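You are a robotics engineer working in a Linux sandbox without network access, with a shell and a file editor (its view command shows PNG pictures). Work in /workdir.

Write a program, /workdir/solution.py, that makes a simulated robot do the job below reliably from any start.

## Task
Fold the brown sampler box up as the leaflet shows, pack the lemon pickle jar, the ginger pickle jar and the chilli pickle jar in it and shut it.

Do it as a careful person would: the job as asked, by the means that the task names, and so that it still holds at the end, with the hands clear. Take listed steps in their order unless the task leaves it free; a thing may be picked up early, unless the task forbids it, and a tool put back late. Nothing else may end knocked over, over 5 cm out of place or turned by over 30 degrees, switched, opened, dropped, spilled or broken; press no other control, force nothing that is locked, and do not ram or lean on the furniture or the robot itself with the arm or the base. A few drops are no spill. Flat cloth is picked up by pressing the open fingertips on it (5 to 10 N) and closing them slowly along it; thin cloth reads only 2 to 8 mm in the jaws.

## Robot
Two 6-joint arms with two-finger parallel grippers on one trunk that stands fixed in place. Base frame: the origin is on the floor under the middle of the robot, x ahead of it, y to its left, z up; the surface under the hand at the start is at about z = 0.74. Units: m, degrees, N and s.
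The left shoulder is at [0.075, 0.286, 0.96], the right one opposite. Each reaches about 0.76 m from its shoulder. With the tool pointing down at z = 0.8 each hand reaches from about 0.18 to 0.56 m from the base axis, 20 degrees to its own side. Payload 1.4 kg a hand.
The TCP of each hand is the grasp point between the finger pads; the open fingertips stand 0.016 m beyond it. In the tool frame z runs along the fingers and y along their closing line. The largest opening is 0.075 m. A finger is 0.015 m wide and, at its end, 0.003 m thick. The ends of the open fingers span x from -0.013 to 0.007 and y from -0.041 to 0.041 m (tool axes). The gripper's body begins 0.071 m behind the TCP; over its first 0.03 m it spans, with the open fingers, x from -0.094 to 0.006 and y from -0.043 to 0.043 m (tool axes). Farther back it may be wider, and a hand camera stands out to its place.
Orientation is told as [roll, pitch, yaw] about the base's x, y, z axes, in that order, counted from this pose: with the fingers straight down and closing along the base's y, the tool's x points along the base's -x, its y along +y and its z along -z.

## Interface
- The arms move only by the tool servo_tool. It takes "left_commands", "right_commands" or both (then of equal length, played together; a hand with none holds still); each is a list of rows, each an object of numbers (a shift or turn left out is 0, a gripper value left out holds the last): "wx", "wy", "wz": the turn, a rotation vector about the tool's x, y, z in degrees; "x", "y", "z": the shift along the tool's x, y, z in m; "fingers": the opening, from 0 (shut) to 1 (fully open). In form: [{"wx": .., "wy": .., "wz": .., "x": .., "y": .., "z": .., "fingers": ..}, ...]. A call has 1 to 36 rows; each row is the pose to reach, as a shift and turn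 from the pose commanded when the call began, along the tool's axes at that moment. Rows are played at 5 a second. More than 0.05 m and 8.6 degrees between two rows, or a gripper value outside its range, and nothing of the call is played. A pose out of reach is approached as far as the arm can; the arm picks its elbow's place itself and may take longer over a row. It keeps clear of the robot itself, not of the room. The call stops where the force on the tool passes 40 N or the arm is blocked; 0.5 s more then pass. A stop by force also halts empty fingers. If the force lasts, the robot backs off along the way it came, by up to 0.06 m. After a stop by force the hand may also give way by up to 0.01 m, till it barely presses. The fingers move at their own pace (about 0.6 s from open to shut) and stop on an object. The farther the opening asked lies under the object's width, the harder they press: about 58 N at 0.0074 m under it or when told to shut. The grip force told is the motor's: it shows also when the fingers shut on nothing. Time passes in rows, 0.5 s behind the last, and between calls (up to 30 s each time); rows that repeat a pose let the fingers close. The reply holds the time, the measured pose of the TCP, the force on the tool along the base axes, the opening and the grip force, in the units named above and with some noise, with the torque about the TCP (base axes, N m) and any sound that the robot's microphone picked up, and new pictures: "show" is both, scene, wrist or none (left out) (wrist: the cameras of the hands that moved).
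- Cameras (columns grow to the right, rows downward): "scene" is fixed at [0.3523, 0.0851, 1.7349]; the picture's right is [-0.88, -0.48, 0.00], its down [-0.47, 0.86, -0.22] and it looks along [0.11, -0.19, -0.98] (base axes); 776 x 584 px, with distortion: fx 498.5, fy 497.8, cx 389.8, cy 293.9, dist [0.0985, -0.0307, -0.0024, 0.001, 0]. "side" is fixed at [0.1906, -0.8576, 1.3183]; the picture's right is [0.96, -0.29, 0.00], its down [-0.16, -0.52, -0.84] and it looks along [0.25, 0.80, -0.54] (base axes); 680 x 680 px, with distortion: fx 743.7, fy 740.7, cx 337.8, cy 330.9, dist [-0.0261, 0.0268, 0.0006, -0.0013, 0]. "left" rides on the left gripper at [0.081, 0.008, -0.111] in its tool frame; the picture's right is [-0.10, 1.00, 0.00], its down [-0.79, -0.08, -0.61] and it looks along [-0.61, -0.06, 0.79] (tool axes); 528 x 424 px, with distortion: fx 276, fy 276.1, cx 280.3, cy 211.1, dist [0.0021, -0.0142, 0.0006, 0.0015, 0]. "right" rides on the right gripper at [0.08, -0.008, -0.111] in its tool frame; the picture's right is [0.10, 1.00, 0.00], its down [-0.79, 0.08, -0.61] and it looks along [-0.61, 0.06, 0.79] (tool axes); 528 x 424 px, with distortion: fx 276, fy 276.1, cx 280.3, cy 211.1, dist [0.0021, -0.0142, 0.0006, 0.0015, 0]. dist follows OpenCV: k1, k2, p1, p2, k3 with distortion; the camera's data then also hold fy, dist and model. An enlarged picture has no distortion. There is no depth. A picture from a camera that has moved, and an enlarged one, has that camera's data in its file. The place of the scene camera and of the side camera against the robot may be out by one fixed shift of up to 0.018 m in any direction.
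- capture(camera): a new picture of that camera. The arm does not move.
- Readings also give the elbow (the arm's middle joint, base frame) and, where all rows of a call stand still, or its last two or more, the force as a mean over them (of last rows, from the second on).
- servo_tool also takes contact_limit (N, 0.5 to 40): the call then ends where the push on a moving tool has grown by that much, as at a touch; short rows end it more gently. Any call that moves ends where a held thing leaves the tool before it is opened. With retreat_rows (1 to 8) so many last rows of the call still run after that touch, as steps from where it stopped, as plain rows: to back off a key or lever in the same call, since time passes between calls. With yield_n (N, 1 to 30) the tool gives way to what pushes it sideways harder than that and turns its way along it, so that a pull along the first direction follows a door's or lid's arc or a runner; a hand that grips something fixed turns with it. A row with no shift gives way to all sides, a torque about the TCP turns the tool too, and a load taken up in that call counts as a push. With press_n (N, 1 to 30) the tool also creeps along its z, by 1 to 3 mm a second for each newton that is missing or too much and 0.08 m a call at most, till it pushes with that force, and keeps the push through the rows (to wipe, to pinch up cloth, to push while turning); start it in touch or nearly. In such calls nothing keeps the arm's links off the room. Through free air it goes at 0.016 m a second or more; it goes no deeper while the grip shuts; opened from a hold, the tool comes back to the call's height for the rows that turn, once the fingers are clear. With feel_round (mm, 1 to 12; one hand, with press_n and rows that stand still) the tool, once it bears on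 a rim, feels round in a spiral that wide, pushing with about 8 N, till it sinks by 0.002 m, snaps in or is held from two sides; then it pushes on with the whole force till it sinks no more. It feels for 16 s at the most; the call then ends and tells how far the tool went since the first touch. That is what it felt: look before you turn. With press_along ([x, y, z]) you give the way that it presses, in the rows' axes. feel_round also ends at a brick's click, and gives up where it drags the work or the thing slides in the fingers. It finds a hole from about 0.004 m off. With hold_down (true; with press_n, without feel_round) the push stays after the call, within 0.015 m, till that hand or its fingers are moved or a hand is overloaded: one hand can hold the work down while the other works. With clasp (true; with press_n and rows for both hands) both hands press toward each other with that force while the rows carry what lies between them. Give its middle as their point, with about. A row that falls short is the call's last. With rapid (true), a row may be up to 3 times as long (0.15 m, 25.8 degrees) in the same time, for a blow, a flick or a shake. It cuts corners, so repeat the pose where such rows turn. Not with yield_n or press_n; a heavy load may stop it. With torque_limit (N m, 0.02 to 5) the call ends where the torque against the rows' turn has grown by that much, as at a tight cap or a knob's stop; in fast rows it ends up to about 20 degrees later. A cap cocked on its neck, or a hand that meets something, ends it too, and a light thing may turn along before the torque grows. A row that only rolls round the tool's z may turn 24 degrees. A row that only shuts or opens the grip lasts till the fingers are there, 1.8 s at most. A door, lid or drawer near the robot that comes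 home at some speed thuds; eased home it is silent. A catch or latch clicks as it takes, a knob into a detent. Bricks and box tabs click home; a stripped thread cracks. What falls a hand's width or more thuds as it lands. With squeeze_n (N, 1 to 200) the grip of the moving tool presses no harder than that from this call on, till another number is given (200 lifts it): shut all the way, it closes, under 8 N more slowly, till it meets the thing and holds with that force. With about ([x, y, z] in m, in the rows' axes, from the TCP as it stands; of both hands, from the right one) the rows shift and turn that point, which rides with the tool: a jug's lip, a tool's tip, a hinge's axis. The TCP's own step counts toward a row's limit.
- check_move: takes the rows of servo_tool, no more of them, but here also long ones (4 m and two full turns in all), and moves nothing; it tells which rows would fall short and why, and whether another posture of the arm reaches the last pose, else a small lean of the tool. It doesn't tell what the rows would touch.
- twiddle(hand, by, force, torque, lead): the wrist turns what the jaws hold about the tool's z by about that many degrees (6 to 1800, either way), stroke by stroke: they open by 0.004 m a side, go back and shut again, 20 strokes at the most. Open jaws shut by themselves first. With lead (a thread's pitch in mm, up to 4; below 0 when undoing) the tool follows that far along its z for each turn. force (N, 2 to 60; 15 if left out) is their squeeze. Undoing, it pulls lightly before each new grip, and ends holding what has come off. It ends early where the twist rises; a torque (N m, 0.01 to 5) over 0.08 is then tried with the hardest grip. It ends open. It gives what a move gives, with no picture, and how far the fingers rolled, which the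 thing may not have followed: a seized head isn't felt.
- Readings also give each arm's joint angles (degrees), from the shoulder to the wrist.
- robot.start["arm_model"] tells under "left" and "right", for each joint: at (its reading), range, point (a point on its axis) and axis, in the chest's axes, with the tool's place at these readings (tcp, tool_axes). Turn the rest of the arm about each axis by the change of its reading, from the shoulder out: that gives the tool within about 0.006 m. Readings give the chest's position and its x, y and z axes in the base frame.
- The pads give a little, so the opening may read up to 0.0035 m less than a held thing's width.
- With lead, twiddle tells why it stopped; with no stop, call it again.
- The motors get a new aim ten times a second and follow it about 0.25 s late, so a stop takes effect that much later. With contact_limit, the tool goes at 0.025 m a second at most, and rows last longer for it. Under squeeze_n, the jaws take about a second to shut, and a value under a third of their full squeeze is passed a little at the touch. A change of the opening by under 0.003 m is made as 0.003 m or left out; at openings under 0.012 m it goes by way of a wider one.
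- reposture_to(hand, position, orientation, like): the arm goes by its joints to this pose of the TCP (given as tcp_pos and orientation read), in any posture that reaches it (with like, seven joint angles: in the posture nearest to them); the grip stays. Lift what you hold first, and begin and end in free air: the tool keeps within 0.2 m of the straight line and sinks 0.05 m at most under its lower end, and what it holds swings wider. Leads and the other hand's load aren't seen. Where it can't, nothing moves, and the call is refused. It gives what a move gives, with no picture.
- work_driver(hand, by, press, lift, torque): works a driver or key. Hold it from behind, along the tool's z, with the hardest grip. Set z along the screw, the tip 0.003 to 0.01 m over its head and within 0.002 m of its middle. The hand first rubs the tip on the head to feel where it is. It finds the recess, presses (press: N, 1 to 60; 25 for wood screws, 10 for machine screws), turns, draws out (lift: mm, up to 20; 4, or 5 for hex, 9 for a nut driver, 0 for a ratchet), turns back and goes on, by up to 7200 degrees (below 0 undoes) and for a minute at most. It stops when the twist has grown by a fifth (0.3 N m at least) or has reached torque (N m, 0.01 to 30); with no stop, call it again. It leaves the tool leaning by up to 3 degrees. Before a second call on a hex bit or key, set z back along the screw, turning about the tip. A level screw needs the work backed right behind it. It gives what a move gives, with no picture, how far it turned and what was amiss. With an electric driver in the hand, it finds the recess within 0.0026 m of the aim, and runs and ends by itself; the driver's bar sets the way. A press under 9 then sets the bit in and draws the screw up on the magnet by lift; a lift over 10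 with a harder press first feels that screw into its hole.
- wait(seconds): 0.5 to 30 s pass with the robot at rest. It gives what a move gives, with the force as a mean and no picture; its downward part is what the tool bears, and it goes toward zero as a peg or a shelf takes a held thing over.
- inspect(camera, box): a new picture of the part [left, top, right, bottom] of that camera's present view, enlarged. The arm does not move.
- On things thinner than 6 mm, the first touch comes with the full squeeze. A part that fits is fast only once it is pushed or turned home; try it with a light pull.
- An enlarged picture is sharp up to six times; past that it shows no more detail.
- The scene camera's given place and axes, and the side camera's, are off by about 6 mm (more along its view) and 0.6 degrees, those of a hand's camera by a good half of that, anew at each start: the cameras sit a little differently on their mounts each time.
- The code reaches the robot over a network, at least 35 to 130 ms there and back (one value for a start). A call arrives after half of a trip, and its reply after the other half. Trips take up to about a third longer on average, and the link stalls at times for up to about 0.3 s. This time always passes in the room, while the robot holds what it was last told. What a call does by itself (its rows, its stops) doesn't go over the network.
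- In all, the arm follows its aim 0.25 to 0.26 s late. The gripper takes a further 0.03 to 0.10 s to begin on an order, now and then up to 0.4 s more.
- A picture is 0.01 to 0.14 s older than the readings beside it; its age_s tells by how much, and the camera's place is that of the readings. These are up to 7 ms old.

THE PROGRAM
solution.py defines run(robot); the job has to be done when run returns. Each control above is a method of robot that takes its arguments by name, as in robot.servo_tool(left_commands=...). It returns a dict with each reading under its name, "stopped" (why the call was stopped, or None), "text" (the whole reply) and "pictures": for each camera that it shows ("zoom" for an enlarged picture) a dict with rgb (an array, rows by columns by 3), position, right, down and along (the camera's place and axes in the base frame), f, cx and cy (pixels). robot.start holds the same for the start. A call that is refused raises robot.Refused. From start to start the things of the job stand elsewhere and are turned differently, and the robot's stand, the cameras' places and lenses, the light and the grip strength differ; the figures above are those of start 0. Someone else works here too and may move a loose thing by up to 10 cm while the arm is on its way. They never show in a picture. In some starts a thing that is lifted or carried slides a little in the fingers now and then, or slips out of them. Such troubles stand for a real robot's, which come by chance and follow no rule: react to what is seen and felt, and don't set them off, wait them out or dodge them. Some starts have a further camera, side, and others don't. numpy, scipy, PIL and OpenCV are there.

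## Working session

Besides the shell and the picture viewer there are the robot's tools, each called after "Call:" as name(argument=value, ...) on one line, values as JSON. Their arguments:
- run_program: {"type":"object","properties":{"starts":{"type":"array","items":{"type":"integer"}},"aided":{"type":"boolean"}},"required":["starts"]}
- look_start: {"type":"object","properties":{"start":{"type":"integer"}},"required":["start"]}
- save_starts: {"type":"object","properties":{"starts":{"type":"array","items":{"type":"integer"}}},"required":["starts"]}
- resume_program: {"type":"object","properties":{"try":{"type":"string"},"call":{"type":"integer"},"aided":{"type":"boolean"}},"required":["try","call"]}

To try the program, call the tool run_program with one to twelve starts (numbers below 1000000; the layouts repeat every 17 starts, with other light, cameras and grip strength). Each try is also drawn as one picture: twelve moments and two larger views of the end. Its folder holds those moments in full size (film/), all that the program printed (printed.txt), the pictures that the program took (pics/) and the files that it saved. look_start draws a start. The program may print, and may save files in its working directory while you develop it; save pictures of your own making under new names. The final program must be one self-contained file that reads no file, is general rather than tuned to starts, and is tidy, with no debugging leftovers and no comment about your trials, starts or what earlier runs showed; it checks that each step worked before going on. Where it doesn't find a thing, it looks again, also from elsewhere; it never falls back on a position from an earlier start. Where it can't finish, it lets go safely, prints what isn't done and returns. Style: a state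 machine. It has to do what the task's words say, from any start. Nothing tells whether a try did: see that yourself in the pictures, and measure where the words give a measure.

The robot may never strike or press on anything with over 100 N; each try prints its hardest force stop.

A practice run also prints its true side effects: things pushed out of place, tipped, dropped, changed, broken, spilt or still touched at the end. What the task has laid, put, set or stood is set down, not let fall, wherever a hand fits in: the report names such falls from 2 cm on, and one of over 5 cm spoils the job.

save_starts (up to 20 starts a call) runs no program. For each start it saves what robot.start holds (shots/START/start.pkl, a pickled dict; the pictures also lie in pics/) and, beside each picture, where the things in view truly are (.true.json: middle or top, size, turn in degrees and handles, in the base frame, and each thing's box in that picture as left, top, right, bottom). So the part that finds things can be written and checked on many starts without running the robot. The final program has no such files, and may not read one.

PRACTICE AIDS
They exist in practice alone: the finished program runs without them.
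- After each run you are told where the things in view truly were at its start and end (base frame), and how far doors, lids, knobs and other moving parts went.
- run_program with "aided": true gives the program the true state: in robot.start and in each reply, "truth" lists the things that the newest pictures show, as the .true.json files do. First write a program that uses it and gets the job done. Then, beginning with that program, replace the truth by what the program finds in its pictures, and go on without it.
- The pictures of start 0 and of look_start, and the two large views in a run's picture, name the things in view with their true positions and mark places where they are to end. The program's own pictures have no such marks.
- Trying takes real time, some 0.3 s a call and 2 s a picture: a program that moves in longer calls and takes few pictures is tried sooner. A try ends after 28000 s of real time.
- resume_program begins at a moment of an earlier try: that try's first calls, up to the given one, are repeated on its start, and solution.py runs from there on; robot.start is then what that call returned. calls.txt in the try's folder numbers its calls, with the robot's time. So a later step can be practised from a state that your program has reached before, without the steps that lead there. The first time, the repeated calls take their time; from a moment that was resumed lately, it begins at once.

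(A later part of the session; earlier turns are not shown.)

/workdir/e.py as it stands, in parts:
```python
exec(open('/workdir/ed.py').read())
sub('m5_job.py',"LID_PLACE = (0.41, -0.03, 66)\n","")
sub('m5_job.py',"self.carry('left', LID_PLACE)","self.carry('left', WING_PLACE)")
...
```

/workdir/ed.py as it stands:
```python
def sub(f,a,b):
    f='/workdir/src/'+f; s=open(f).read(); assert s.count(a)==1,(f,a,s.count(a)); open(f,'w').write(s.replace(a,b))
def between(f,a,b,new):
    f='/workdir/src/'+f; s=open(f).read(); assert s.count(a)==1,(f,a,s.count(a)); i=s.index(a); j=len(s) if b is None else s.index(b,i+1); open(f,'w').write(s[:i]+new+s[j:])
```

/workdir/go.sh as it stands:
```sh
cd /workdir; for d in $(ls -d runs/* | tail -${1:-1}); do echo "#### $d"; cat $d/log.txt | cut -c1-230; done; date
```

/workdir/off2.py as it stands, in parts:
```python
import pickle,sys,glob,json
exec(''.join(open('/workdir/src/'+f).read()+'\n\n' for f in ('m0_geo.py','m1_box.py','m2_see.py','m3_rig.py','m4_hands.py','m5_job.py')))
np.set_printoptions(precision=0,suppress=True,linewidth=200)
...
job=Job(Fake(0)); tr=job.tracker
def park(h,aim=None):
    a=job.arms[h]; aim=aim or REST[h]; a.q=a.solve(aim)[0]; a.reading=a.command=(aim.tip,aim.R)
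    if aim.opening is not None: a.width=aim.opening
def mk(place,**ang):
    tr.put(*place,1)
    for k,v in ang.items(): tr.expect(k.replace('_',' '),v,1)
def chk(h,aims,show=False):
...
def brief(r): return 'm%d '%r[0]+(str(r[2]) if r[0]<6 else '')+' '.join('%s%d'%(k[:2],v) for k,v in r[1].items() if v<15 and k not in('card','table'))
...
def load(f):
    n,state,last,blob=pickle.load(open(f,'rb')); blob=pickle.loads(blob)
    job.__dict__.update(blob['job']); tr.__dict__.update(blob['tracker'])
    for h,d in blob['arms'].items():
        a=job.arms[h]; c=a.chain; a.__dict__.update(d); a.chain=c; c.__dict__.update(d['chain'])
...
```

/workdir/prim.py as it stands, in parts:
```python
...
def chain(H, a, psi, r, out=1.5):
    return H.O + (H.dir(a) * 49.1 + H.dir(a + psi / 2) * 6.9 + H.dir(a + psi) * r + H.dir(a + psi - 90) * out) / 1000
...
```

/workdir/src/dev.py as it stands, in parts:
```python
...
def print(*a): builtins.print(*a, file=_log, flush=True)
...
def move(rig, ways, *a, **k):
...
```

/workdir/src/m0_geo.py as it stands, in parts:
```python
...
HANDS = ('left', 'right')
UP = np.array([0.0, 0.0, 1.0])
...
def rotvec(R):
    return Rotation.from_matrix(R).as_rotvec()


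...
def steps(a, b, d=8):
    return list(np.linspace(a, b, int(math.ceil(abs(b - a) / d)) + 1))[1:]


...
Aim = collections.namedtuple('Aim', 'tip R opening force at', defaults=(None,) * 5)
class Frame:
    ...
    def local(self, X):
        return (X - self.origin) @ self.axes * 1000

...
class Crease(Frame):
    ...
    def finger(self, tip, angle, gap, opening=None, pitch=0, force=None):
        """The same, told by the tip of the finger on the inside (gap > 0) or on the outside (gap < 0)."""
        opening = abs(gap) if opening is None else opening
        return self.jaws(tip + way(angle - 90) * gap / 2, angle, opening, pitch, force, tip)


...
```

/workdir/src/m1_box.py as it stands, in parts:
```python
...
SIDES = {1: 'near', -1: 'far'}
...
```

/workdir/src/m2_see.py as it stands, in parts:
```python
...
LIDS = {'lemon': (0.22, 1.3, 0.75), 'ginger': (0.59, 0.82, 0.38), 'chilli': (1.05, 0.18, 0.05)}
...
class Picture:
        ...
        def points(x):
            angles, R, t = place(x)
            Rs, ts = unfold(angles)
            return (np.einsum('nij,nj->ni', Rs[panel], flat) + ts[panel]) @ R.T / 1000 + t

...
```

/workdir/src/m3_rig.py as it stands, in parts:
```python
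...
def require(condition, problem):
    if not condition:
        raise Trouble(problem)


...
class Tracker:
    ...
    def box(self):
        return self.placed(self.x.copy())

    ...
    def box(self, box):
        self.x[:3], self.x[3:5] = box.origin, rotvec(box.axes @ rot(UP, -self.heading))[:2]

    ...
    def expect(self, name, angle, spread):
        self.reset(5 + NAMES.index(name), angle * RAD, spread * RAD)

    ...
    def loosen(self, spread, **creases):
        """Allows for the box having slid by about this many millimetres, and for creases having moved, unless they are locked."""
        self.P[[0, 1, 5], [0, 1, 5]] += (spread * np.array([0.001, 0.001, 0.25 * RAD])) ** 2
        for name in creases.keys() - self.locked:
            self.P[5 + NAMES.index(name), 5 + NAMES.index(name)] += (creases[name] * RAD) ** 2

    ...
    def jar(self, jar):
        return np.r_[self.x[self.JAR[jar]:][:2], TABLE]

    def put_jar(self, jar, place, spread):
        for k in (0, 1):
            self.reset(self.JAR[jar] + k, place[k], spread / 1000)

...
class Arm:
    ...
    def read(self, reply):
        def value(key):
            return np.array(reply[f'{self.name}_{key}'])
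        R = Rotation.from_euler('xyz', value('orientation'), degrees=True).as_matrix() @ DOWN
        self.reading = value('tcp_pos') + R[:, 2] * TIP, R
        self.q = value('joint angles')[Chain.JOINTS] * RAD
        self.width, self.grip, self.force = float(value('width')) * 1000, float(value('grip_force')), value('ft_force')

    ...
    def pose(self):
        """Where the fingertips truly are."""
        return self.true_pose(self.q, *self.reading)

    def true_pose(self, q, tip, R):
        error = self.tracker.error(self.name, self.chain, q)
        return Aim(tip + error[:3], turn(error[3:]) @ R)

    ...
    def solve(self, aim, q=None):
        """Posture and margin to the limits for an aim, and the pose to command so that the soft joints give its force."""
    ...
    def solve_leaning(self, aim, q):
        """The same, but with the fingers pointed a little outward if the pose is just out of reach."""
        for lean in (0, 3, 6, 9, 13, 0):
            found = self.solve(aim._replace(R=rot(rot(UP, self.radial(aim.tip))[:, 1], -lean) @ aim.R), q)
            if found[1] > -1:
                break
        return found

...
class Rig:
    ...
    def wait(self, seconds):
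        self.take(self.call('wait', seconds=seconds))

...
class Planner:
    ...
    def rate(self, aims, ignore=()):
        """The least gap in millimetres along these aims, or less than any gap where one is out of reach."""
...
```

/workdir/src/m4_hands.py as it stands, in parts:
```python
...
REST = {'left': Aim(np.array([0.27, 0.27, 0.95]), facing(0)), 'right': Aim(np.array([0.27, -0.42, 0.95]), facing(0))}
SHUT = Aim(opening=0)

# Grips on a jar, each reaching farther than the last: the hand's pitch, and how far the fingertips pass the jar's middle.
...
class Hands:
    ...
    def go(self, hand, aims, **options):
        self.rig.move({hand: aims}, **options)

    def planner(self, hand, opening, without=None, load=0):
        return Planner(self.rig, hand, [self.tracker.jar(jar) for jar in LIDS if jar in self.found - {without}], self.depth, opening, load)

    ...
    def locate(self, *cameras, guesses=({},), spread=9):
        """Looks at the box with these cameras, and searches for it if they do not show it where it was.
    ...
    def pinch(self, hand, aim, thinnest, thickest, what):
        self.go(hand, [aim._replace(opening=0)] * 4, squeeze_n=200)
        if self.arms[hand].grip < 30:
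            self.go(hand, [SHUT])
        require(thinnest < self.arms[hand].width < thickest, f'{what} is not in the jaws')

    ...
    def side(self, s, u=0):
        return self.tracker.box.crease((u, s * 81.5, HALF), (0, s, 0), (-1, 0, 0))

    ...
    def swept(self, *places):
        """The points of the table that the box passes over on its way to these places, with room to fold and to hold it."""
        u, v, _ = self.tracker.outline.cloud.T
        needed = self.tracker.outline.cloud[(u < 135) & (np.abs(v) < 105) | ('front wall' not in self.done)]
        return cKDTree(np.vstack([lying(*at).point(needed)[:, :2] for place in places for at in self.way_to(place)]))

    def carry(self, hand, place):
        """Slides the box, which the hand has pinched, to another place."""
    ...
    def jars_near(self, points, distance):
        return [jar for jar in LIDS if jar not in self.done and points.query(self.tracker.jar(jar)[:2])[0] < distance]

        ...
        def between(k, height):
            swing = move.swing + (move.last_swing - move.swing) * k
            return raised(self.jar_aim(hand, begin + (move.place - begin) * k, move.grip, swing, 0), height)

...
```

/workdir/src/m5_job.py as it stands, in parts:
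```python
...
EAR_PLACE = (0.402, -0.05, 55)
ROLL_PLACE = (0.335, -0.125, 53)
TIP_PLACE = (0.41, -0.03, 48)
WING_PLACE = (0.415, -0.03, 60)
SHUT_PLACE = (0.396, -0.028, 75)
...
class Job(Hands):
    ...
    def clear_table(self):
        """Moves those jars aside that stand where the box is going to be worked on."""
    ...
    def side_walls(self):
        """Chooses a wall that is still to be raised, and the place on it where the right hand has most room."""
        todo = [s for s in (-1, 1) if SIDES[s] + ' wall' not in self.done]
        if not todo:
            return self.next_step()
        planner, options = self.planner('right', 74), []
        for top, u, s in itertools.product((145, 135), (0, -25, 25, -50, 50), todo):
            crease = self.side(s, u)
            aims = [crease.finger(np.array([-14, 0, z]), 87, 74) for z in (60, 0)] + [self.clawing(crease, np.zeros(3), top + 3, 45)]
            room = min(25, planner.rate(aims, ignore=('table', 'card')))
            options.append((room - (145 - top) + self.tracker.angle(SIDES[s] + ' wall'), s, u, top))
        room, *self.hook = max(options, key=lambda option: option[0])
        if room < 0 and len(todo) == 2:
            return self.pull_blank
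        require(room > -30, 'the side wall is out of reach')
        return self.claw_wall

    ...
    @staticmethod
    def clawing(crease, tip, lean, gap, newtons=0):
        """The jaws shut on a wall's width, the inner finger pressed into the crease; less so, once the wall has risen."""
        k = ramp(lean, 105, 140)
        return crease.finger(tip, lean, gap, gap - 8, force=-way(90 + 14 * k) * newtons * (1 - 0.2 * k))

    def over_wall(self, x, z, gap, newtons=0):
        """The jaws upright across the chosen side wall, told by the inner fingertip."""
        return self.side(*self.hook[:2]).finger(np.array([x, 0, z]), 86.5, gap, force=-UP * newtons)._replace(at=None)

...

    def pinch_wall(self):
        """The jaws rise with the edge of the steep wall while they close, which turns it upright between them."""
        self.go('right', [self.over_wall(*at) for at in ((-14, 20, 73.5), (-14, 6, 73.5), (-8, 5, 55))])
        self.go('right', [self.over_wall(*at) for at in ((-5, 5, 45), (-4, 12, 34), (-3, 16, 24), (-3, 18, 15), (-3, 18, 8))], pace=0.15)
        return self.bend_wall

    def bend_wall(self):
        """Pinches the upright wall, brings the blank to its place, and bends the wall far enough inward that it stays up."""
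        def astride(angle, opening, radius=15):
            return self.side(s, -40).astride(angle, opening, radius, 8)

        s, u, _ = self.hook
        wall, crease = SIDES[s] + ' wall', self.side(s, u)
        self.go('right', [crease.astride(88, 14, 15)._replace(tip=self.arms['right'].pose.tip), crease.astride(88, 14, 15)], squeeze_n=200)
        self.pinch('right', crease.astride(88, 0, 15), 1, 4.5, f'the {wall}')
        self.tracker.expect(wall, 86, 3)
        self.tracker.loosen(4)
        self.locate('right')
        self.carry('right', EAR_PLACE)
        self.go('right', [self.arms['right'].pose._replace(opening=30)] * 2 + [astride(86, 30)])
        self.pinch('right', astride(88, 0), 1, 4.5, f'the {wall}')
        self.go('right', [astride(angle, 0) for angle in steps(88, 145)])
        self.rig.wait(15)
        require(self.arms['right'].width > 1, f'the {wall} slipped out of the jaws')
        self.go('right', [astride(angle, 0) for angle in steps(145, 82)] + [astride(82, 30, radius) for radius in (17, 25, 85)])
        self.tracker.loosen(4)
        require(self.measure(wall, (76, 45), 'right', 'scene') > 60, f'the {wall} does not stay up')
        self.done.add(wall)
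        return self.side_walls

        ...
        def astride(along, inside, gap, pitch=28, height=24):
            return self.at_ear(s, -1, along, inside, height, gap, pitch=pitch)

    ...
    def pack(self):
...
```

Call:
resume_program(try="099_start31", call=25, aided=true)

```text
start 31: the program ran to its end; ended at 233 s after 66 calls; force stops 0; side effects: none; picture: runs/102_start31/film.png
truly, at the start (base frame, m): brown sampler box middle [0.38, -0.14, 0.741], turned 120.0 degrees; lemon pickle jar middle [0.677, 0.054, 0.76], turned 36.0 degrees; brown sampler box inside top [0.378, -0.141, 0.743], turned 120.0 degrees; ginger pickle jar middle [0.641, -0.028, 0.76], turned 103.0 degrees; chilli pickle jar middle [0.518, 0.064, 0.76], turned -40.0 degrees; brown sampler box right front ear middle [0.424, 0.008, 0.741], turned to -0.0 degrees (shut 90.0, open 0.0); brown sampler box right side middle [0.326, -0.048, 0.741], turned to 0.0 degrees (shut 90.0, open 0.0); brown sampler box back wall middle [0.283, -0.196, 0.741], turned to -0.0 degrees (shut 90.0, open 0.0); brown sampler box right back ear middle [0.231, -0.103, 0.741], turned to 0.0 degrees (shut 90.0, open 0.0); brown sampler box left back ear middle [0.337, -0.287, 0.741], turned to 0.0 degrees (shut 90.0, open 0.0); brown sampler box lid middle [0.191, -0.249, 0.741], turned to 0.0 degrees (shut 90.0, open 0.0); brown sampler box right lid wing middle [0.141, -0.167, 0.741], turned to 0.0 degrees (shut 90.0, open 0.0); brown sampler box left side middle [0.433, -0.232, 0.741], turned to 0.0 degrees (shut 90.0, open 0.0); brown sampler box front wall middle [0.476, -0.084, 0.741], turned to -0.0 degrees (shut 90.0, open 0.0); brown sampler box wall top middle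 [0.5, -0.07, 0.741], turned to -0.0 degrees (shut 90.0, open 0.0); brown sampler box inner wall middle [0.524, -0.057, 0.741], turned to 0.0 degrees (shut 90.0, open 0.0)
truly, at the end (base frame, m): brown sampler box middle [0.397, -0.052, 0.741], turned 146.0 degrees; lemon pickle jar middle [0.677, 0.054, 0.76], turned 36.0 degrees; brown sampler box inside top [0.396, -0.053, 0.743], turned 146.0 degrees; ginger pickle jar middle [0.641, -0.028, 0.76], turned 103.0 degrees; chilli pickle jar middle [0.535, 0.135, 0.76], turned -33.0 degrees; brown sampler box left side middle [0.466, -0.099, 0.766], turned to 86.3 degrees (shut 90.0, open 0.0); brown sampler box left back ear middle [0.406, -0.192, 0.766], turned to -7.9 degrees (shut 90.0, open 0.0); brown sampler box back wall middle [0.334, -0.144, 0.742], turned to 0.1 degrees (shut 90.0, open 0.0); brown sampler box left front ear middle [0.533, -0.009, 0.766], turned to -7.7 degrees (shut 90.0, open 0.0); brown sampler box right side middle [0.329, -0.005, 0.766], turned to 85.1 degrees (shut 90.0, open 0.0); brown sampler box front wall middle [0.46, 0.04, 0.742], turned to 0.0 degrees (shut 90.0, open 0.0); brown sampler box left lid wing middle [0.352, -0.288, 0.742], turned to 0.4 degrees (shut 90.0, open 0.0); brown sampler box right back ear middle [0.263, -0.094, 0.766], turned to -7.6 degrees (shut 90.0, open 0.0); brown sampler box lid middle [0.274, -0.231, 0.742], turned to -0.1 degrees (shut 90.0, open 0.0); brown sampler box wall top middle [0.476, 0.063, 0.742], turned to 0.0 degrees (shut 90.0, open 0.0); brown sampler box right front ear middle [0.389, 0.09, 0.766], turned to -7.3 degrees (shut 90.0, open 0.0)
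truly, parts that move: brown sampler box right front ear turns from 90 (shut) to 0 (open) degrees: -0 at the start, -18.9 to -0 on the way, -7.3 at the end; brown sampler box right side turns from 90 (shut) to 0 (open) degrees: 0 at the start, 0 to 144.5 on the way, 85.1 at the end; brown sampler box back wall turns from 90 (shut) to 0 (open) degrees: -0 at the start, -0.1 to 0.2 on the way, 0.1 at the end; brown sampler box right back ear turns from 90 (shut) to 0 (open) degrees: 0 at the start, -19.2 to 0.3 on the way, -7.6 at the end; brown sampler box left back ear turns from 90 (shut) to 0 (open) degrees: 0 at the start, -19.6 to 0.2 on the way, -7.9 at the end; brown sampler box lid turns from 90 (shut) to 0 (open) degrees: 0 at the start, -0.1 to 0 on the way, -0.1 at the end; brown sampler box right lid wing turns from 90 (shut) to 0 (open) degrees: 0 at the start, 0 to 0.1 on the way, 0.1 at the end; brown sampler box left side turns from 90 (shut) to 0 (open) degrees: 0 at the start, 0 to 144.7 on the way, 86.3 at the end
```

```bash
cd /workdir; ./go.sh; grep -v travel $(ls -d runs/* | tail -1)/trace.txt
```

```text
#### runs/102_start31
resumed 0.0 /workdir/runs/101_start31/snap026.pkl
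== claw_wall call 26 t55 cpu1
  a0 SR approach<claw_wall:1427 0:5.3/0.51 15:6.5/0.58 box(380 -140 30 t0) err(5 -3 -0.2)
  a2 R claw_wall:1441 0:3.5/0.72 [Nwa 29] Nwa=26+3
== claw_wall call 35 t83 cpu2
  a4 R claw_wall:1441 0:6.3/0.77 [Nwa 43] Nwa=44-1 box(379 -135 30 t0)
== claw_wall call 43 t105 cpu3
== pinch_wall call 45 t107 cpu4
== bend_wall call 47 t111 cpu4
  a6 R bend_wall:1461 0:1.5/0.53 15:1.6/0.54 Nwa=85-2 box(379 -138 30 t0)
  a7 SR carry<bend_wall:1462 0:1.2/0.54 15:0.0/0.00 box(397 -51 53 t0) err(5 -1 0.9)
  a9 RS bend_wall:1470 0:7.8/0.66 15:5.6/0.64 [Nwa 84] NFea=-7+8 NBea=-8+8 box(394 -48 53 t0) err(4 -4 -0.4)
== side_walls call 61 t150 cpu10
== claw_wall call 61 t150 cpu10
  a11 SR approach<claw_wall:1427 0:18.5/0.73 Nwa=86+1
  a13 R claw_wall:1441 0:5.4/0.77 [Fwa 27] Fwa=27+1
== claw_wall call 70 t176 cpu13
  a15 R claw_wall:1441 0:4.4/0.74 [Fwa 44] Fwa=45-1 box(398 -51 54 t0)
== claw_wall call 78 t198 cpu14
== pinch_wall call 80 t200 cpu15
== bend_wall call 82 t205 cpu15
  a17 R bend_wall:1461 0:2.3/0.58 15:2.4/0.58 Fwa=86+2 box(395 -49 55 t0)
  a18 RS bend_wall:1470 0:22.7/0.65 15:24.9/0.68 [Fwa 80] Fwa=86-6 FFea=-8+8 FBea=-8+8 box(397 -52 56 t0)
== side_walls call 92 t232 cpu19
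== back_ears call 92 t232 cpu19
END call 92 t232 cpu19
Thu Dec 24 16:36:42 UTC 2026
30 claw_wall:1431 r tip[  0. 106.   3.] F[ 1. -2. 16.] |17| w74.8 g0
31 claw_wall:1434 r tip[  2. 106.   1.] F[-4.  0. 23.] |23| w51.2 g8
32 claw_wall:1436 r tip[  2. 106.   2.] F[ 0.  2. 24.] |24| w48.8 g19
33 claw_wall:1438 r tip[ 1. 96. 21.] F[-3. -2. 22.] |23| w44.8 g20
34 claw_wall:1439 r tip[  0. 104.  43.] F[ 0.  1. -1.] |2| w73.2 g0
38 claw_wall:1431 r tip[  1. 105.   3.] F[ 2. -4. 13.] |14| w73.0 g0
39 claw_wall:1434 r tip[  1. 105.   2.] F[-3. -1. 19.] |19| w50.0 g1
40 claw_wall:1436 r tip[  2. 105.   2.] F[-2.  2. 21.] |21| w40.0 g21
41 claw_wall:1438 r tip[ 1. 95. 20.] F[ 1. -7. 20.] |22| w37.6 g20
42 claw_wall:1439 r tip[  0. 105.  43.] F[-3. -0. -0.] |3| w73.0 g0
46 pinch_wall:1446 r tip[  1. 103.   6.] F[-0. -0.  1.] |2| w55.2 g0
47 pinch_wall:1447 r tip[-0. 82. 20.] F[ 4.  1. -1.] |5| w8.0 g4
48 bend_wall:1457 r tip[-1. 81. 17.] F[-3. -0.  2.] |4| w14.4 g2
49 pinch<bend_wall:1458 r tip[-1. 80. 17.] F[1. 1. 2.] |2| w3.2 g7
50 pinch<bend_wall:1458 r tip[-1. 80. 17.] F[2. 1. 1.] |3| w3.2 g8
52 carry<bend_wall:1462 r tip[ 24. 144.  19.] F[-0. -0.  1.] |1| w3.2 g7
55 bend_wall:1463 r tip[-39.  84.  16.] F[ 4. -1. -1.] |4| w30.4 g0
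56 pinch<bend_wall:1464 r tip[-39.  76.  22.] F[-2. -0. 12.] |12| w2.0 g56
57 bend_wall:1465 r tip[-40.  69.  16.] F[-4.  2. 10.] |10| w2.8 g56
59 bend_wall:1468 r tip[-40.  94.  84.] F[ 2. -1. -3.] |3| w30.0 g0
65 claw_wall:1431 r tip[   0. -104.    3.] F[ 5. -1. 12.] |13| w73.4 g0
66 claw_wall:1434 r tip[   3. -105.    0.] F[-3.  1. 21.] |22| w50.0 g4
67 claw_wall:1436 r tip[   3. -107.    0.] F[-0. -3. 22.] |22| w45.6 g21
68 claw_wall:1438 r tip[  1. -96.  21.] F[-1.  5. 25.] |25| w44.8 g20
69 claw_wall:1439 r tip[   0. -104.   44.] F[-2.  1. -0.] |2| w73.0 g0
73 claw_wall:1431 r tip[   0. -105.    3.] F[ 3.  0. 12.] |12| w72.8 g0
74 claw_wall:1434 r tip[   2. -107.    2.] F[-3.  2. 18.] |19| w49.6 g1
75 claw_wall:1436 r tip[   3. -105.    2.] F[-3. -0. 21.] |21| w39.8 g21
76 claw_wall:1438 r tip[  2. -96.  20.] F[-5.  5. 21.] |22| w36.2 g19
77 claw_wall:1439 r tip[  -1. -104.   42.] F[ 2. -1. -1.] |2| w73.2 g0
81 pinch_wall:1446 r tip[   1. -101.    5.] F[ 1. -1.  1.] |1| w55.2 g0
82 pinch_wall:1447 r tip[  1. -81.  18.] F[ 4. -3. -0.] |5| w7.8 g2
83 bend_wall:1457 r tip[  1. -81.  16.] F[ 2. -1. -1.] |2| w14.2 g2
84 pinch<bend_wall:1458 r tip[  0. -79.  18.] F[-2.  1.  0.] |3| w2.0 g56
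86 bend_wall:1463 r tip[-38. -83.  16.] F[ 5. -4. -2.] |7| w30.0 g0
87 pinch<bend_wall:1464 r tip[-40. -76.  22.] F[ 0.  0. 11.] |11| w2.0 g56
88 bend_wall:1465 r tip[-38. -71.  16.] F[-5.  2. 12.] |13| w2.8 g56
90 bend_wall:1468 r tip[-40. -93.  84.] F[-2.  1. -1.] |3| w30.0 g0
```

```bash
cd /workdir; cat > t25.py <<'E'
exec(open('off2.py').read())
lay=pickle.load(open('lay.pkl','rb')); job.depth=.72
mk(EAR_PLACE)
for s in (1,-1):
  for u in (-40,-15,10,30,50): print(s,u,[brief(chk('right',[job.side(s,u).astride(a,0,15,p) for a in (88,145)]+[job.side(s,u).astride(82,30,85,p)])) for p in (0,8,16)])
def best(place,todo=(-1,1)):
    mk(place); planner=job.planner('right',74); options=[]
    for top,u,s in itertools.product((145,135),(-40,-15,10,30,50),todo):
        crease=job.side(s,u)
        aims=[crease.finger(np.array([-14,0,z]),87,74) for z in (60,0)]+[job.clawing(crease,np.zeros(3),top+3,45)]
        options.append((min(25,planner.rate(aims,ignore=('table','card')))-(145-top),s,u,top))
    return max(options,key=lambda o:o[0])
for k in range(17):
    place=lay[k]['box']; r,s,u,top=best(place); P=job.planner('right',60)
    print(k,place,round(r),s,u,top,[round(P.rate([job.side(s,u).astride(87,60,z,p) for z in (5,45)],ignore=('table','card'))) for p in (0,8,16)])
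print(best(EAR_PLACE,(1,)),best(EAR_PLACE,(-1,)))
E
python3 t25.py
```

```text
1 -40 ['m4 [ 27.  75.  56.  84.  44. -43.]', 'm19 ', 'm34 ']
1 -15 ['m-3 [ 28.  82.  40.  91.  43. -41.]', 'm15 ', 'm32 ']
1 10 ['m-99 [ 29.  97.   8. 105.  42. -39.]', 'm10 ', 'm30 ']
1 30 ['m-99 [ 30.  89.  23.  96.  42. -37.]', 'm3 [ 29.  85.  33.  85.  38. -33.]', 'm27 ']
1 50 ['m-99 [ 31.  98.   6. 103.  41. -35.]', 'm-99 [ 30.  97.   7.  96.  37. -30.]', 'm24 ']
-1 -40 ['m15 ', 'm28 ', 'm39 ']
-1 -15 ['m9 ', 'm24 ', 'm36 ']
-1 10 ['m-99 [ 26.  77.  14.  93.  83. -30.]', 'm18 ', 'm33 ']
-1 30 ['m-99 [ 27.  80.   8.  95.  83. -28.]', 'm11 ', 'm29 ']
-1 50 ['m-99 [ 31.  88.   5.  87.  88. -24.]ch9', 'm-99 [ 26.  79.   7.  89.  79. -28.]', 'm25 ']
0 (0.341, -0.12, 58.0) 25 -1 10 145 [55, 55, 55]
1 (0.375, -0.111, 41.0) 25 1 -40 145 [44, 30, 17]
2 (0.342, -0.08, 68.0) 25 -1 -40 145 [68, 68, 67]
3 (0.433, -0.123, 70.0) -27 -1 -15 145 [-1, -1, -1]
4 (0.335, -0.209, 55.0) 25 1 30 145 [53, 43, 33]
5 (0.308, -0.092, 46.0) 25 -1 -40 145 [86, 86, 82]
6 (0.31, -0.193, 51.0) 23 1 50 145 [41, 30, 19]
7 (0.395, -0.064, 16.0) 25 -1 -40 145 [77, 78, 79]
8 (0.323, -0.123, 52.0) 25 -1 -40 145 [57, 57, 56]
9 (0.344, -0.137, 71.0) 25 -1 10 145 [52, 52, 51]
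10 (0.443, 0.019, 50.0) 15 1 -40 135 [68, 78, 93]
11 (0.409, -0.085, 50.0) 25 1 -40 145 [82, 71, 60]
12 (0.327, -0.128, 35.0) 25 -1 -40 145 [61, 62, 62]
13 (0.503, -0.16, 65.0) -1000 -1 -40 145 [-1000, -72, -72]
14 (0.38, -0.14, 30.0) 25 1 -40 145 [48, 32, 18]
15 (0.335, -0.186, 51.0) 25 1 30 145 [53, 42, 31]
16 (0.338, -0.038, 52.0) 25 -1 -40 145 [97, 97, 97]
(25, 1, -40, 145) (25, -1, -15, 145)
```

```bash
cd /workdir; cat > /tmp/p.py <<'E'
exec(open('/workdir/ed.py').read())
sub('m5_job.py',"def over_wall(self, x, z, gap, newtons=0):","def over_wall(self, x, z, gap, newtons=0, pitch=0):")
sub('m5_job.py',"86.5, gap, force=-UP * newtons)._replace(at=None)","86.5, gap, pitch=pitch, force=-UP * newtons)._replace(at=None)")
between('m5_job.py','''    def pinch_wall(self):''','''        self.rig.wait(15)''','''    def pinch_wall(self):
        """The jaws rise with the edge of the steep wall while they close, which turns it upright between them."""
        wall = SIDES[self.hook[0]] + ' wall'
        self.go('right', [self.over_wall(*at, pitch=16) for at in ((-14, 20, 73.5), (-14, 7, 73.5), (-8, 6, 55))])
        self.go('right', [self.over_wall(*at, pitch=16) for at in ((-5, 6, 45), (-4, 12, 34), (-3, 16, 24), (-3, 18, 15), (-3, 18, 8))], pace=0.15)
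        self.pinch('right', self.side(*self.hook[:2]).astride(88, 0, 16, 16), 1, 4.5, f'the {wall}')
        self.tracker.expect(wall, 86, 3)
        self.tracker.loosen(4)
        self.locate('right')
        self.carry('right', EAR_PLACE)
        return self.bend_wall

    def bend_wall(self):
        """Bends the pinched wall far enough inward that it stays up."""
        def astride(angle, opening, radius=16):
            return crease.astride(angle, opening, radius, 16)

        s = self.hook[0]
        wall, crease = SIDES[s] + ' wall', self.side(s, self.tracker.box.local(self.arms['right'].pose.tip)[0])
        self.go('right', [astride(angle, 0) for angle in steps(88, 145)])
''')
sub('m4_hands.py',"SHUT = Aim(opening=0)\n","")
sub('m4_hands.py',"self.go(hand, [SHUT])","self.go(hand, [Aim(opening=0)])")
E
python3 /tmp/p.py; sed -n '/def claw_wall/,/# ---- ears/p' src/m5_job.py; cat src/m2_see.py | sed -n 1,260p
```

```text
    def claw_wall(self):
        """One finger stands in the crease, the other hooks the wall's edge, and the hand leans inward.
        The wall keeps half of that bend, so that it takes a few strokes."""
        def inner_tip():
            return crease.local(arm.pose.tip) - way(86.5 - 90) * arm.width / 2

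        (s, u, top), arm = self.hook, self.arms['right']
        wall = SIDES[s] + ' wall'
        self.approach('right', lambda: self.over_wall(-14, 45, 73.5), *(['scene'] if self.tracker.angle(wall) < 15 else []))
        crease, angle = self.side(s, u), self.tracker.angle(wall)
        if angle > 36:
            return self.pinch_wall
        self.go('right', [self.over_wall(-14, z, 73.5) for z in (25, 12, 6, 3)] + [self.over_wall(-14, 2, 73.5, n) for n in (5, 10, 10)])
        level = inner_tip()[2]
        newtons, span = 27 - 5 * ramp(angle, 5, 25) - self.failures['claw_wall'], 49.5 * cs(angle)[0]
        self.go('right', [self.over_wall(-10, level, 61.5, 12)] + [self.over_wall(-3, level, 49.5, n) for n in (12, 12, newtons, newtons)])
        self.tracker.loosen(2, **{wall: 15})
        self.go('right', [Aim(opening=gap) for gap in steps(49.5, span - 10, 3.5) + [span - 10] for _ in range(3)], squeeze_n=24)
        width, tip = arm.width, inner_tip()
        self.go('right', [self.clawing(crease, tip, lean, width, newtons) for lean in [88.5] + steps(88.5, top, 6) + [top] * 2])
        self.go('right', [crease.finger(tip, top, 57.5, force=-UP * 10)] * 2 + [crease.finger(tip + UP * 5, top, 59.5)]
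                + [crease.finger(tip + (-9, 0, 8), lean, 68) for lean in steps(top, 86.5)] + [self.over_wall(-14, 45, 73.5)], squeeze_n=200)
        self.measure(wall, (angle / 2 + 28, angle, 72), 'right')
        return self.claw_wall

    def pinch_wall(self):
        """The jaws rise with the edge of the steep wall while they close, which turns it upright between them."""
        wall = SIDES[self.hook[0]] + ' wall'
        self.go('right', [self.over_wall(*at, pitch=16) for at in ((-14, 20, 73.5), (-14, 7, 73.5), (-8, 6, 55))])
        self.go('right', [self.over_wall(*at, pitch=16) for at in ((-5, 6, 45), (-4, 12, 34), (-3, 16, 24), (-3, 18, 15), (-3, 18, 8))], pace=0.15)
        self.pinch('right', self.side(*self.hook[:2]).astride(88, 0, 16, 16), 1, 4.5, f'the {wall}')
        self.tracker.expect(wall, 86, 3)
        self.tracker.loosen(4)
        self.locate('right')
        self.carry('right', EAR_PLACE)
        return self.bend_wall

    def bend_wall(self):
        """Bends the pinched wall far enough inward that it stays up."""
        def astride(angle, opening, radius=16):
            return crease.astride(angle, opening, radius, 16)

        s = self.hook[0]
        wall, crease = SIDES[s] + ' wall', self.side(s, self.tracker.box.local(self.arms['right'].pose.tip)[0])
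        self.go('right', [astride(angle, 0) for angle in steps(88, 145)])
        self.rig.wait(15)
        require(self.arms['right'].width > 1, f'the {wall} slipped out of the jaws')
        self.go('right', [astride(angle, 0) for angle in steps(145, 82)] + [astride(82, 30, radius) for radius in (17, 25, 85)])
        self.tracker.loosen(4)
        require(self.measure(wall, (76, 45), 'right', 'scene') > 60, f'the {wall} does not stay up')
        self.done.add(wall)
        return self.side_walls

    # ---- ears
# ---------------------------------------------------------------- seeing

LIDS = {'lemon': (0.22, 1.3, 0.75), 'ginger': (0.59, 0.82, 0.38), 'chilli': (1.05, 0.18, 0.05)}
LID_HEIGHT = TABLE + 0.0365


class Picture:
    """An undistorted picture with its camera data and the colour features that tell card from the rest."""

    def __init__(self, data):
        rgb = data['rgb']
        self.f, self.centre = data['f'], np.array([data['cx'], data['cy']])
        if 'dist' in data:
            K = np.array([[self.f, 0, data['cx']], [0, data.get('fy', self.f), data['cy']], [0, 0, 1]])
            plain = K.copy()
            plain[1, 1] = self.f
            rgb = cv2.undistort(np.maximum(rgb, 1), K, np.array(data['dist'], float), None, plain)
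        self.rgb = rgb
        self.position = np.array(data['position'], float)
        u, _, v = np.linalg.svd(np.stack([data['right'], data['down'], data['along']], 1))
        self.axes = u @ v
        r, g, b = np.log(cv2.GaussianBlur(rgb.astype(np.float32), (0, 0), 0.7) + 6).transpose(2, 0, 1)
        self.warmth, self.redness, self.light = g - b + 0.3 * (r - g), r - g, (r + g) / 2
        self.hidden = cv2.dilate((rgb.max(2) == 0).astype(np.float32), np.ones((5, 5)))

    def pixels(self, X):
        return X[..., :2] / np.maximum(X[..., 2:], 1e-3) * self.f + self.centre

    def hide(self, corners, margin):
        """Leaves out the part of the picture that a convex body covers; its corners are in the camera's axes."""
        a, b = corners[corners[:, 2] > 0.02][:, None], corners[corners[:, 2] <= 0.02][None]
        if len(a):
            cut = a + (b - a) * (a[..., 2:] - 0.02) / (a[..., 2:] - b[..., 2:])
            uv = self.pixels(np.vstack([a[:, 0], cut.reshape(-1, 3)]))
            hull = cv2.convexHull(np.round(np.clip(uv, -9000, 9000)).astype(np.int32))
            cv2.fillConvexPoly(self.hidden, hull, 1)
            cv2.polylines(self.hidden, [hull], True, 1, 2 * margin + 1)

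    def hide_balls(self, centres, radii):
        for X, r in zip(centres, radii):
            if X[2] > r:
                size = r * self.f * np.linalg.norm(X) / X[2] ** 2
                cv2.circle(self.hidden, tuple(np.round(self.pixels(X)).astype(int).tolist()), int(size) + 1, 1, -1)

    def lid_colour(self, jar):
        """How like the colour of this jar's lid each pixel is. Gloss pales a lid, but leaves its hue."""
        redness, yellowness, true_hue = LIDS[jar]
        r, g, b = cv2.GaussianBlur(self.rgb.astype(np.float32), (0, 0), 0.7).transpose(2, 0, 1)
        hue = (g - b) / np.maximum(r - b, 1)
        away = np.hypot(self.redness - redness, self.warmth - 0.3 * self.redness - yellowness)
        like = ramp(away, 0.55, 0.35) * ramp(r - b, 45, 60) * ramp(np.abs(hue - true_hue), 0.19, 0.14)
        like *= ramp(self.light - cv2.dilate(self.light * (like > 0.5), np.ones((31, 31))), -0.65, -0.45)
        share = cv2.blur(like, (51, 51)) + 1e-4
        lid_hue, lid_chroma, lid_light = (cv2.blur(layer * like, (51, 51)) / share for layer in (hue, r - b, self.light))
        gloss = ramp(np.abs(hue - lid_hue), 0.14, 0.09) * ramp((r - b) / (lid_chroma + 1), 0.35, 0.5) * ramp(self.light - lid_light, 0, 0.1)
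        return np.maximum(like, gloss * ramp(share, 0.01, 0.03))

    def sample(self, layer, uv, outside=0):
        uv = uv.astype(np.float32)
        return cv2.remap(layer, uv[..., 0], uv[..., 1], cv2.INTER_LINEAR, None, cv2.BORDER_CONSTANT, outside)

    def cuts(self, uv, normal, reach):
        """Warmth, light and cover along the normals through these points."""
        grid = uv[:, None] + np.arange(-reach - 4, reach + 5)[None, :, None] * normal[:, None]
        along = (normal[:, ::-1] * [1, -1])[:, None]
        warmth, light = (np.mean([self.sample(layer, grid + k * along) for k in (-3, -1.5, 0, 1.5, 3)], 0)
                         for layer in (self.warmth, self.light))
        return warmth, light, np.maximum(self.sample(self.hidden, grid + 2 * along, 1), self.sample(self.hidden, grid - 2 * along, 1))


def at(cut, k):
    return cut[:, 4 + k:cut.shape[1] - 4 + k]


def drop(cut):
    return (at(cut, -1) + at(cut, -2) - at(cut, 1) - at(cut, 2)) / 2


def ramp(x, low, high):
    return np.clip((x - low) / (high - low), 0, 1)


def thinned(strength):
    peak = cv2.dilate(strength.astype(np.float32), np.ones((1, 5)))
    return strength ** 4 / np.maximum(peak, 1e-3) ** 3 / np.maximum(peak, 1) / 2


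def card_edges(picture, uv, normal, tags, reach):
    """How much each offset along the normals looks like an edge of card, and which points are in sight."""
    warmth, light, hidden = picture.cuts(uv, normal, reach)
    inside = warmth[:, :reach + 2][hidden[:, :reach + 2] < 0.1]
    warmth = warmth - (np.percentile(inside, 65) if len(inside) else 0)
    card = ramp(np.abs(at(warmth, -3) + at(warmth, -4)) / 2, 0.2, 0.11)
    rim = np.maximum(drop(warmth) - 0.03, 0) / 0.1 + ramp(drop(light), 0.15, 0.6) * 0.6
    rim *= 0.3 + 0.7 * np.maximum(ramp(np.minimum(at(warmth, 3), at(warmth, 4)), -0.06, -0.14), ramp(at(light, -3) - at(light, 3), 0.5, 0.8))
    shade = np.abs(drop(light) - (at(light, -4) - at(light, -2) + at(light, 2) - at(light, 4)) * 0.4)
    seen = np.maximum(at(hidden, -3), at(hidden, 3)) < 0.1
    return thinned(np.where(tags[:, 1:], np.maximum(shade - 0.03, 0) / 0.15, rim) * card * seen), seen[:, reach]


def align(edges, A, start, scatter, weight):
    """The whitened state z that best lays the points on their edges, when they move by A @ z pixels."""
    reach = edges.shape[1] // 2
    t, rows = np.arange(-reach, reach + 1), np.arange(len(A))
    Z = np.vstack([start, start + np.random.default_rng(0).normal(size=(1500, len(start))) * scatter])

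    def blurred(table, sigma):
        return table @ np.exp(-0.5 * ((t[:, None] - t[None]) / sigma) ** 2)

    def look_up(table, Z):
        k = np.clip((Z - start) @ A.T + reach, 0, 2 * reach - 1e-3)
        i = k.astype(int)
        return table[rows, i] * (1 - k + i) + table[rows, i + 1] * (k - i)

    def cost(mass, Z):
        return 0.5 * (Z ** 2).sum(1) - 2 * np.log(1 + np.minimum(look_up(mass, Z), 1.5) / 0.25) @ weight

    sigmas = [s for s in (7, 5, 3.5, 2.5) if s < reach / 3] + [1.8, 1.3, 1.3]
    for keep, sigma in zip([40, 40, 20, 20, 10, 10, 10], sigmas):
        mass, moment = blurred(edges, sigma), blurred(edges * t, sigma)
        Z = Z[np.argsort(cost(mass, Z))[:keep if scatter else 1]]
        for _ in range(3):
            m = look_up(mass, Z)
            w = 4 * weight * m / (m + 0.25) / sigma ** 2
            target = look_up(moment, Z) / (m + 1e-6) + A @ start
            H = (A.T * w[:, None]) @ A + np.eye(len(start))
            Z = np.linalg.solve(H, ((w * target) @ A)[..., None])[..., 0]
    best = np.argmin(cost(mass, Z))
    return Z[best], H[best], np.minimum(look_up(mass, Z)[best] * 1.5, 1)


def fit_outline(picture, x0, P, outline, score, guess=None):
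    """Updates the state (x0, P) so that a model's outline lies on the picture's edges.

    outline(x) gives a function from the state to points in the camera's axes, the ways along and
    across the edge at each point, their weights and their tags; score rates offsets across the edges."""
    values, vectors = np.linalg.eigh(P)
    L = vectors[:, values > 1e-13] * np.sqrt(values[values > 1e-13])
    z = np.zeros(L.shape[1]) if guess is None else np.linalg.lstsq(L, guess - x0, rcond=None)[0]
    for limit, scatter in ((48, 1.0), (20, 0.3), (7, 0.0)):
        x = x0 + L @ z
        points, along, across, weight, tags = outline(x)
        X = points(x)
        uv = picture.pixels(X)
        keep = (X[:, 2] > 0.03) & (uv > 0).all(1) & (uv < picture.rgb.shape[1::-1]).all(1)
        if keep.sum() < 12:
            return None
        uv, tags = uv[keep], tags[keep]
        along, across = (picture.pixels(X + d / 1000)[keep] - uv for d in (along, across))
        normal = unit(along)[:, ::-1] * [1, -1]
        normal *= np.sign((normal * across).sum(1) + 1e-9)[:, None]
        moved = np.array([picture.pixels(points(x + d)[keep]) - uv for d in np.eye(len(x)) * 1e-5])
        A = (moved * normal).sum(2).T / 1e-5 @ L
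        reach = int(np.clip(3 * np.percentile(np.linalg.norm(A, axis=1), 95) + 4, 7, limit))
        edges, seen = score(picture, uv, normal, tags, reach)
        weight = weight[keep] * np.minimum(1, np.linalg.norm(along, axis=1) * 0.8)
        z, H, support = align(edges, A, z, scatter, weight)
    return dict(x=x0 + L @ z, P=L @ np.linalg.inv(H) @ L.T, surprise=z @ z,
                tags=tags[seen], support=support[seen], weight=weight[seen], uv=uv[seen])


def hand_pieces(opening):
    """Corners of the two fingers and the body, in the tool's axes, from the point between the fingertips."""
    finger = np.array([(7, 0, 1), (-14, 0, 1), (7, 4, 1), (7, 25, -58), (7, 27, -78), (7, 0, -88), (-84, 0, -78), (-84, 14, -88)])
    finger = finger + [0, opening / 2, 0]
    body = np.array(list(itertools.product((-94, 14), (-60, 60), (-80, -200))))
    return finger / 1000, finger * [1, -1, 1] / 1000, body / 1000


def finger_outline():
    """Points on the outline of the open fingers as their own camera sees it, with the ways along and across."""
    corners = np.array([(5, 58, -51), (5, 51.6, -36), (5, 45.8, -21), (7, 40.5, 0),
                        (7, 39.2, 0), (-14.4, 39.2, -3), (-24.3, 39.2, -16), (-38.1, 39.2, -38)])
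    ways = [(0, 1, 0)] * 3 + [(0, 0, 1)] + [(0, -1, 0)] * 3
    rows = np.array([(a + (b - a) * (k + 0.5) / n, unit(b - a), way)
                     for a, b, n, way in zip(corners, corners[1:], (5, 5, 7, 1, 0, 6, 6), ways) for k in range(n)])
    return np.vstack([rows, rows * [1, -1, 1]]).transpose(1, 0, 2)


def finger_edges(picture, uv, normal, tags, reach):
    light = picture.cuts(uv, normal, reach)[1]
    return thinned(np.maximum(-drop(light) - 0.05, 0) / 0.25 * ramp(at(light, -3), 4.5, 4.1)), np.ones(len(uv), bool)


def fit_mount(picture, position, axes):
    """The camera's true place and axes on its hand, from where its picture shows the open fingers."""
    X, along, across = finger_outline()

    def outline(_):
        return (lambda x: (X / 1000 - position - x[:3]) @ turn(x[3:]) @ axes,
                along @ axes, across @ axes, np.full(len(X), 0.5), np.arange(len(X)))

    fit = fit_outline(picture, np.zeros(6), np.diag([0.003] * 3 + [0.3 * RAD] * 3) ** 2, outline, finger_edges)
    return position + fit['x'][:3], turn(fit['x'][3:]) @ axes, fit['support'].mean()


def box_outline(edges, place):
    """The outline function of the box, where place(x) gives its crease angles and its pose in the camera."""
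    def outline(x):
        angles, R, t = place(x)
        panel, flat, along, across, backed = edges.visible(angles, -R.T @ t * 1000)

        def points(x):
            angles, R, t = place(x)
            Rs, ts = unfold(angles)
            return (np.einsum('nij,nj->ni', Rs[panel], flat) + ts[panel]) @ R.T / 1000 + t

        return points, along @ R.T, across @ R.T, np.where(backed, 0.08, 0.2), np.stack([panel, backed], 1)
    return outline


def spot_lid(picture, eye, jar):
    """The middle of a jar's lid and how well its patch of colour fits, or None. eye is the camera's frame."""
    mask = cv2.morphologyEx((picture.lid_colour(jar) > 0.5).astype(np.uint8), cv2.MORPH_CLOSE, np.ones((3, 3)))
    rim = np.array([(22 * cs(a)[0], 22 * cs(a)[1], z) for a in range(0, 360, 15) for z in (-3.5, 3.5)]) / 1000
    best = None
    for contour in cv2.findContours(mask, cv2.RETR_EXTERNAL, cv2.CHAIN_APPROX_NONE)[0]:
        hull = cv2.convexHull(contour).astype(np.float32)
        m = cv2.moments(hull)
        if m['m00'] < 40:
            continue
        ray = eye.axes @ np.r_[(np.array([m['m10'], m['m01']]) / m['m00'] - picture.centre) / picture.f, 1]
        place = eye.origin + ray * (LID_HEIGHT - eye.origin[2]) / min(ray[2], -0.05)
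        if place[0] - place[1] < 0.15 or np.linalg.norm(place[:2] - (0.5, 0)) > 0.45:
            continue
        model = cv2.convexHull(picture.pixels(eye.local(place + rim) / 1000).astype(np.float32))
        common = cv2.intersectConvexConvex(hull, model)[0]
        fit = common / (m['m00'] + cv2.contourArea(model) - common) * (cv2.contourArea(contour) / m['m00']) ** 0.5
        if fit > (best[1] if best else 0.5):
            best = place, fit
    return best


def spot_box(picture, eye, surface, centre, headings):
    """The likeliest places and headings of a box with these surface points, by its brown shape in a picture."""
    cell = 0.005
    ticks = np.arange(-120, 121) * cell
    grid = np.stack(np.meshgrid(centre[0] + ticks, centre[1] + ticks, TABLE), -1)[:, :, 0]
    uv = picture.pixels(eye.local(grid) / 1000)
    seen = 1 - picture.sample(picture.hidden, uv, 1)
    warmth, redness, light = (picture.sample(layer, uv) for layer in (picture.warmth, picture.redness, picture.light))
    near = (seen > 0.5) & (np.linalg.norm(grid[..., :2] - centre[:2], axis=2) < 0.3)
    table, bright = np.percentile(warmth[near], 15), np.percentile(light[near], 60)
    card = ramp(warmth - table, 0.17, 0.27) * ramp(redness, 0.5, 0.4) * ramp(light - bright, -1.0, -0.7)
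    found = []
    for heading in headings:
        X = lying(*centre[:2], heading).point(surface)
        X = eye.origin + (X - eye.origin) * (TABLE - eye.origin[2]) / (X[:, 2:] - eye.origin[2])
        ij = np.clip(np.round((X[:, :2] - centre[:2]) / cell).astype(int) + 80, 0, 160)
        shape = np.zeros((161, 161), np.uint8)
        shape[ij[:, 1], ij[:, 0]] = 1
        shape = cv2.morphologyEx(shape, cv2.MORPH_CLOSE, np.ones((3, 3)))
        template = 2.0 * shape - cv2.dilate(shape, np.ones((11, 11)))
        score = cv2.filter2D((2 * card - 1) * seen, -1, template, borderType=cv2.BORDER_CONSTANT) * (near | (seen <= 0.5))
        best = np.unravel_index(np.argmax(score), score.shape)
        found.append((score[best], *grid[best][:2], heading))
    return [place[1:] for place in sorted(found, reverse=True)[:4]]
```

```bash
cd /workdir; python3 - <<'E'
exec(open('/workdir/ed.py').read())
sub('m5_job.py',"self.clawing(crease, np.zeros(3), top + 3, 45)","self.clawing(crease, np.zeros(3), top + 3, 45, 27)")
sub('m5_job.py',"def clawing(crease, tip, lean, gap, newtons=0):","def clawing(crease, tip, lean, gap, newtons):")
E
cat > t26.py <<'E'
exec(open('off2.py').read())
import time
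lay=pickle.load(open('lay.pkl','rb'))
def fake_move(ways,pace=1.0,holding=False,**o):
    for h,aims in ways.items():
        a=job.arms[h]; leans=[]
        for aim in aims:
            if aim.tip is None: continue
            q,m,(t,R)=a.solve_leaning(aim,a.q); require(m>-3,'OOR %s %s'%(h,aim.tip.round(3).tolist()))
            leans.append(np.degrees(np.linalg.norm(rotvec(a.true_pose(q,t,R).R@aim.R.T))))
            a.q=q; a.command=a.reading=(t,R)
            if aim.opening is not None: a.width=max(aim.opening,42.7 if aim.opening==0 else 0); a.grip=50
        if holding or max(leans)>1: print('     ',h,'holding' if holding else '','leans',np.round(leans))
job.rig.move=fake_move
job.see_jars=lambda c:set(LIDS)
def travel(h,goal):
    a=job.arms[h]; q,m,_=a.solve(goal); require(m>0,'travel OOR'); park(h,goal)
job.travel=travel
_pick=job.pick
def pick(jar,move):
    print('   ',jar,tr.jar(jar)[:2].round(3).tolist(),'d=%.3f'%np.linalg.norm((tr.jar(jar)-job.arms[move.hand].chain.points[0])[:2]),move.hand,move.grip,move.swing,'->',move.place[:2].round(3).tolist(),round(move.last_swing)); return _pick(jar,move)
job.pick=pick
for k in map(int,sys.argv[1:]):
    L=lay[k]; tr.x[6:20]=0; mk(L['box']); job.done=set(); job.found=set(LIDS); job.depth=.70
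    for j,p in L['jars'].items(): tr.put_jar(j,p,1)
    for h in HANDS: park(h)
    print('L',k)
    try:
        st=job.clear_table()
        while st==job.clear_table: st=st()
        job.done|={'front wall'}; mk(ROLL_PLACE,front=90,top=80,inner=100,near_wall=89,far_wall=89,near_front_ear=90,far_front_ear=90,near_back_ear=90,far_back_ear=90)
        print('   second',job.jars_near(job.swept(TIP_PLACE,WING_PLACE,SHUT_PLACE),.02))
        mk(SHUT_PLACE,back=30,lid=35,flap=68,near_wing=92,far_wing=92); job.done|={'flap'}; print('   pack')
        job.pack()
    except Trouble as t: print('   TROUBLE',t)
E
time python3 t26.py 10 3 5 13
```

```text
L 10
   second []
   pack
    ginger [0.679, 0.127] d=0.642 left (38, 7) 0 -> [0.414, -0.006] 26
      left holding leans [0. 0. 0. 0. 0. 0. 0. 0. 0. 0.]
    lemon [0.639, 0.212] d=0.585 left (62, 1) 25 -> [0.429, -0.068] 30
      left holding leans [0. 0. 0. 0. 0. 0. 0. 0. 0. 0.]
   TROUBLE there is no way to move the chilli jar
L 3
   second []
   pack
    ginger [0.615, 0.078] d=0.598 left (30, 5) 0 -> [0.414, -0.006] 26
      left holding leans [0. 0. 0. 0. 0. 0. 0. 0. 0. 0.]
    chilli [0.593, 0.179] d=0.546 left (62, 1) 25 -> [0.429, -0.068] 30
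      left holding leans [0. 0. 0. 0. 0. 0. 0. 0. 0. 0.]
    lemon [0.723, 0.001] d=0.727 left (62, 5) 0 -> [0.373, -0.053] 33
      left holding leans [0. 0. 0. 0. 0. 0. 0. 0. 0. 0.]
L 5
   second []
   pack
    lemon [0.474, 0.193] d=0.427 left (30, 5) 0 -> [0.414, -0.006] 26
      left holding leans [0. 0. 0. 0. 0. 0. 0. 0. 0. 0.]
    ginger [0.609, 0.067] d=0.596 left (30, 5) 0 -> [0.429, -0.068] 30
      left holding leans [0. 0. 0. 0. 0. 0. 0. 0. 0. 0.]
    chilli [0.706, 0.008] d=0.715 right (62, 5) 0 -> [0.373, -0.053] -53
      right holding leans [0. 0. 0. 0. 0. 0. 0. 0. 0. 0.]
L 13
    lemon [0.582, 0.055] d=0.576 left (22, 3) 0 -> [0.595, 0.105] 0
      left holding leans [0. 0. 0. 0. 0. 0. 0. 0. 0. 0.]
    ginger [0.44, 0.176] d=0.399 left (22, 3) 0 -> [0.505, 0.175] 0
      left holding leans [0. 0. 0. 0. 0. 0. 0. 0. 0. 0.]
   second []
   pack
    ginger [0.505, 0.175] d=0.462 left (45, 8) 0 -> [0.414, -0.006] 26
      left holding leans [0. 0. 0. 0. 0. 0. 0. 0. 0. 0.]
    chilli [0.687, -0.004] d=0.697 left (62, 5) 0 -> [0.429, -0.068] 30
      left holding leans [0. 0. 0. 0. 0. 0. 0. 0. 0. 0.]
    lemon [0.595, 0.105] d=0.569 left (50, 8) 25 -> [0.373, -0.053] 33
      left holding leans [0. 0. 0. 0. 0. 0. 0. 0. 0. 0.]
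real	0m33.550s
user	0m31.297s
sys	0m0.146s
```

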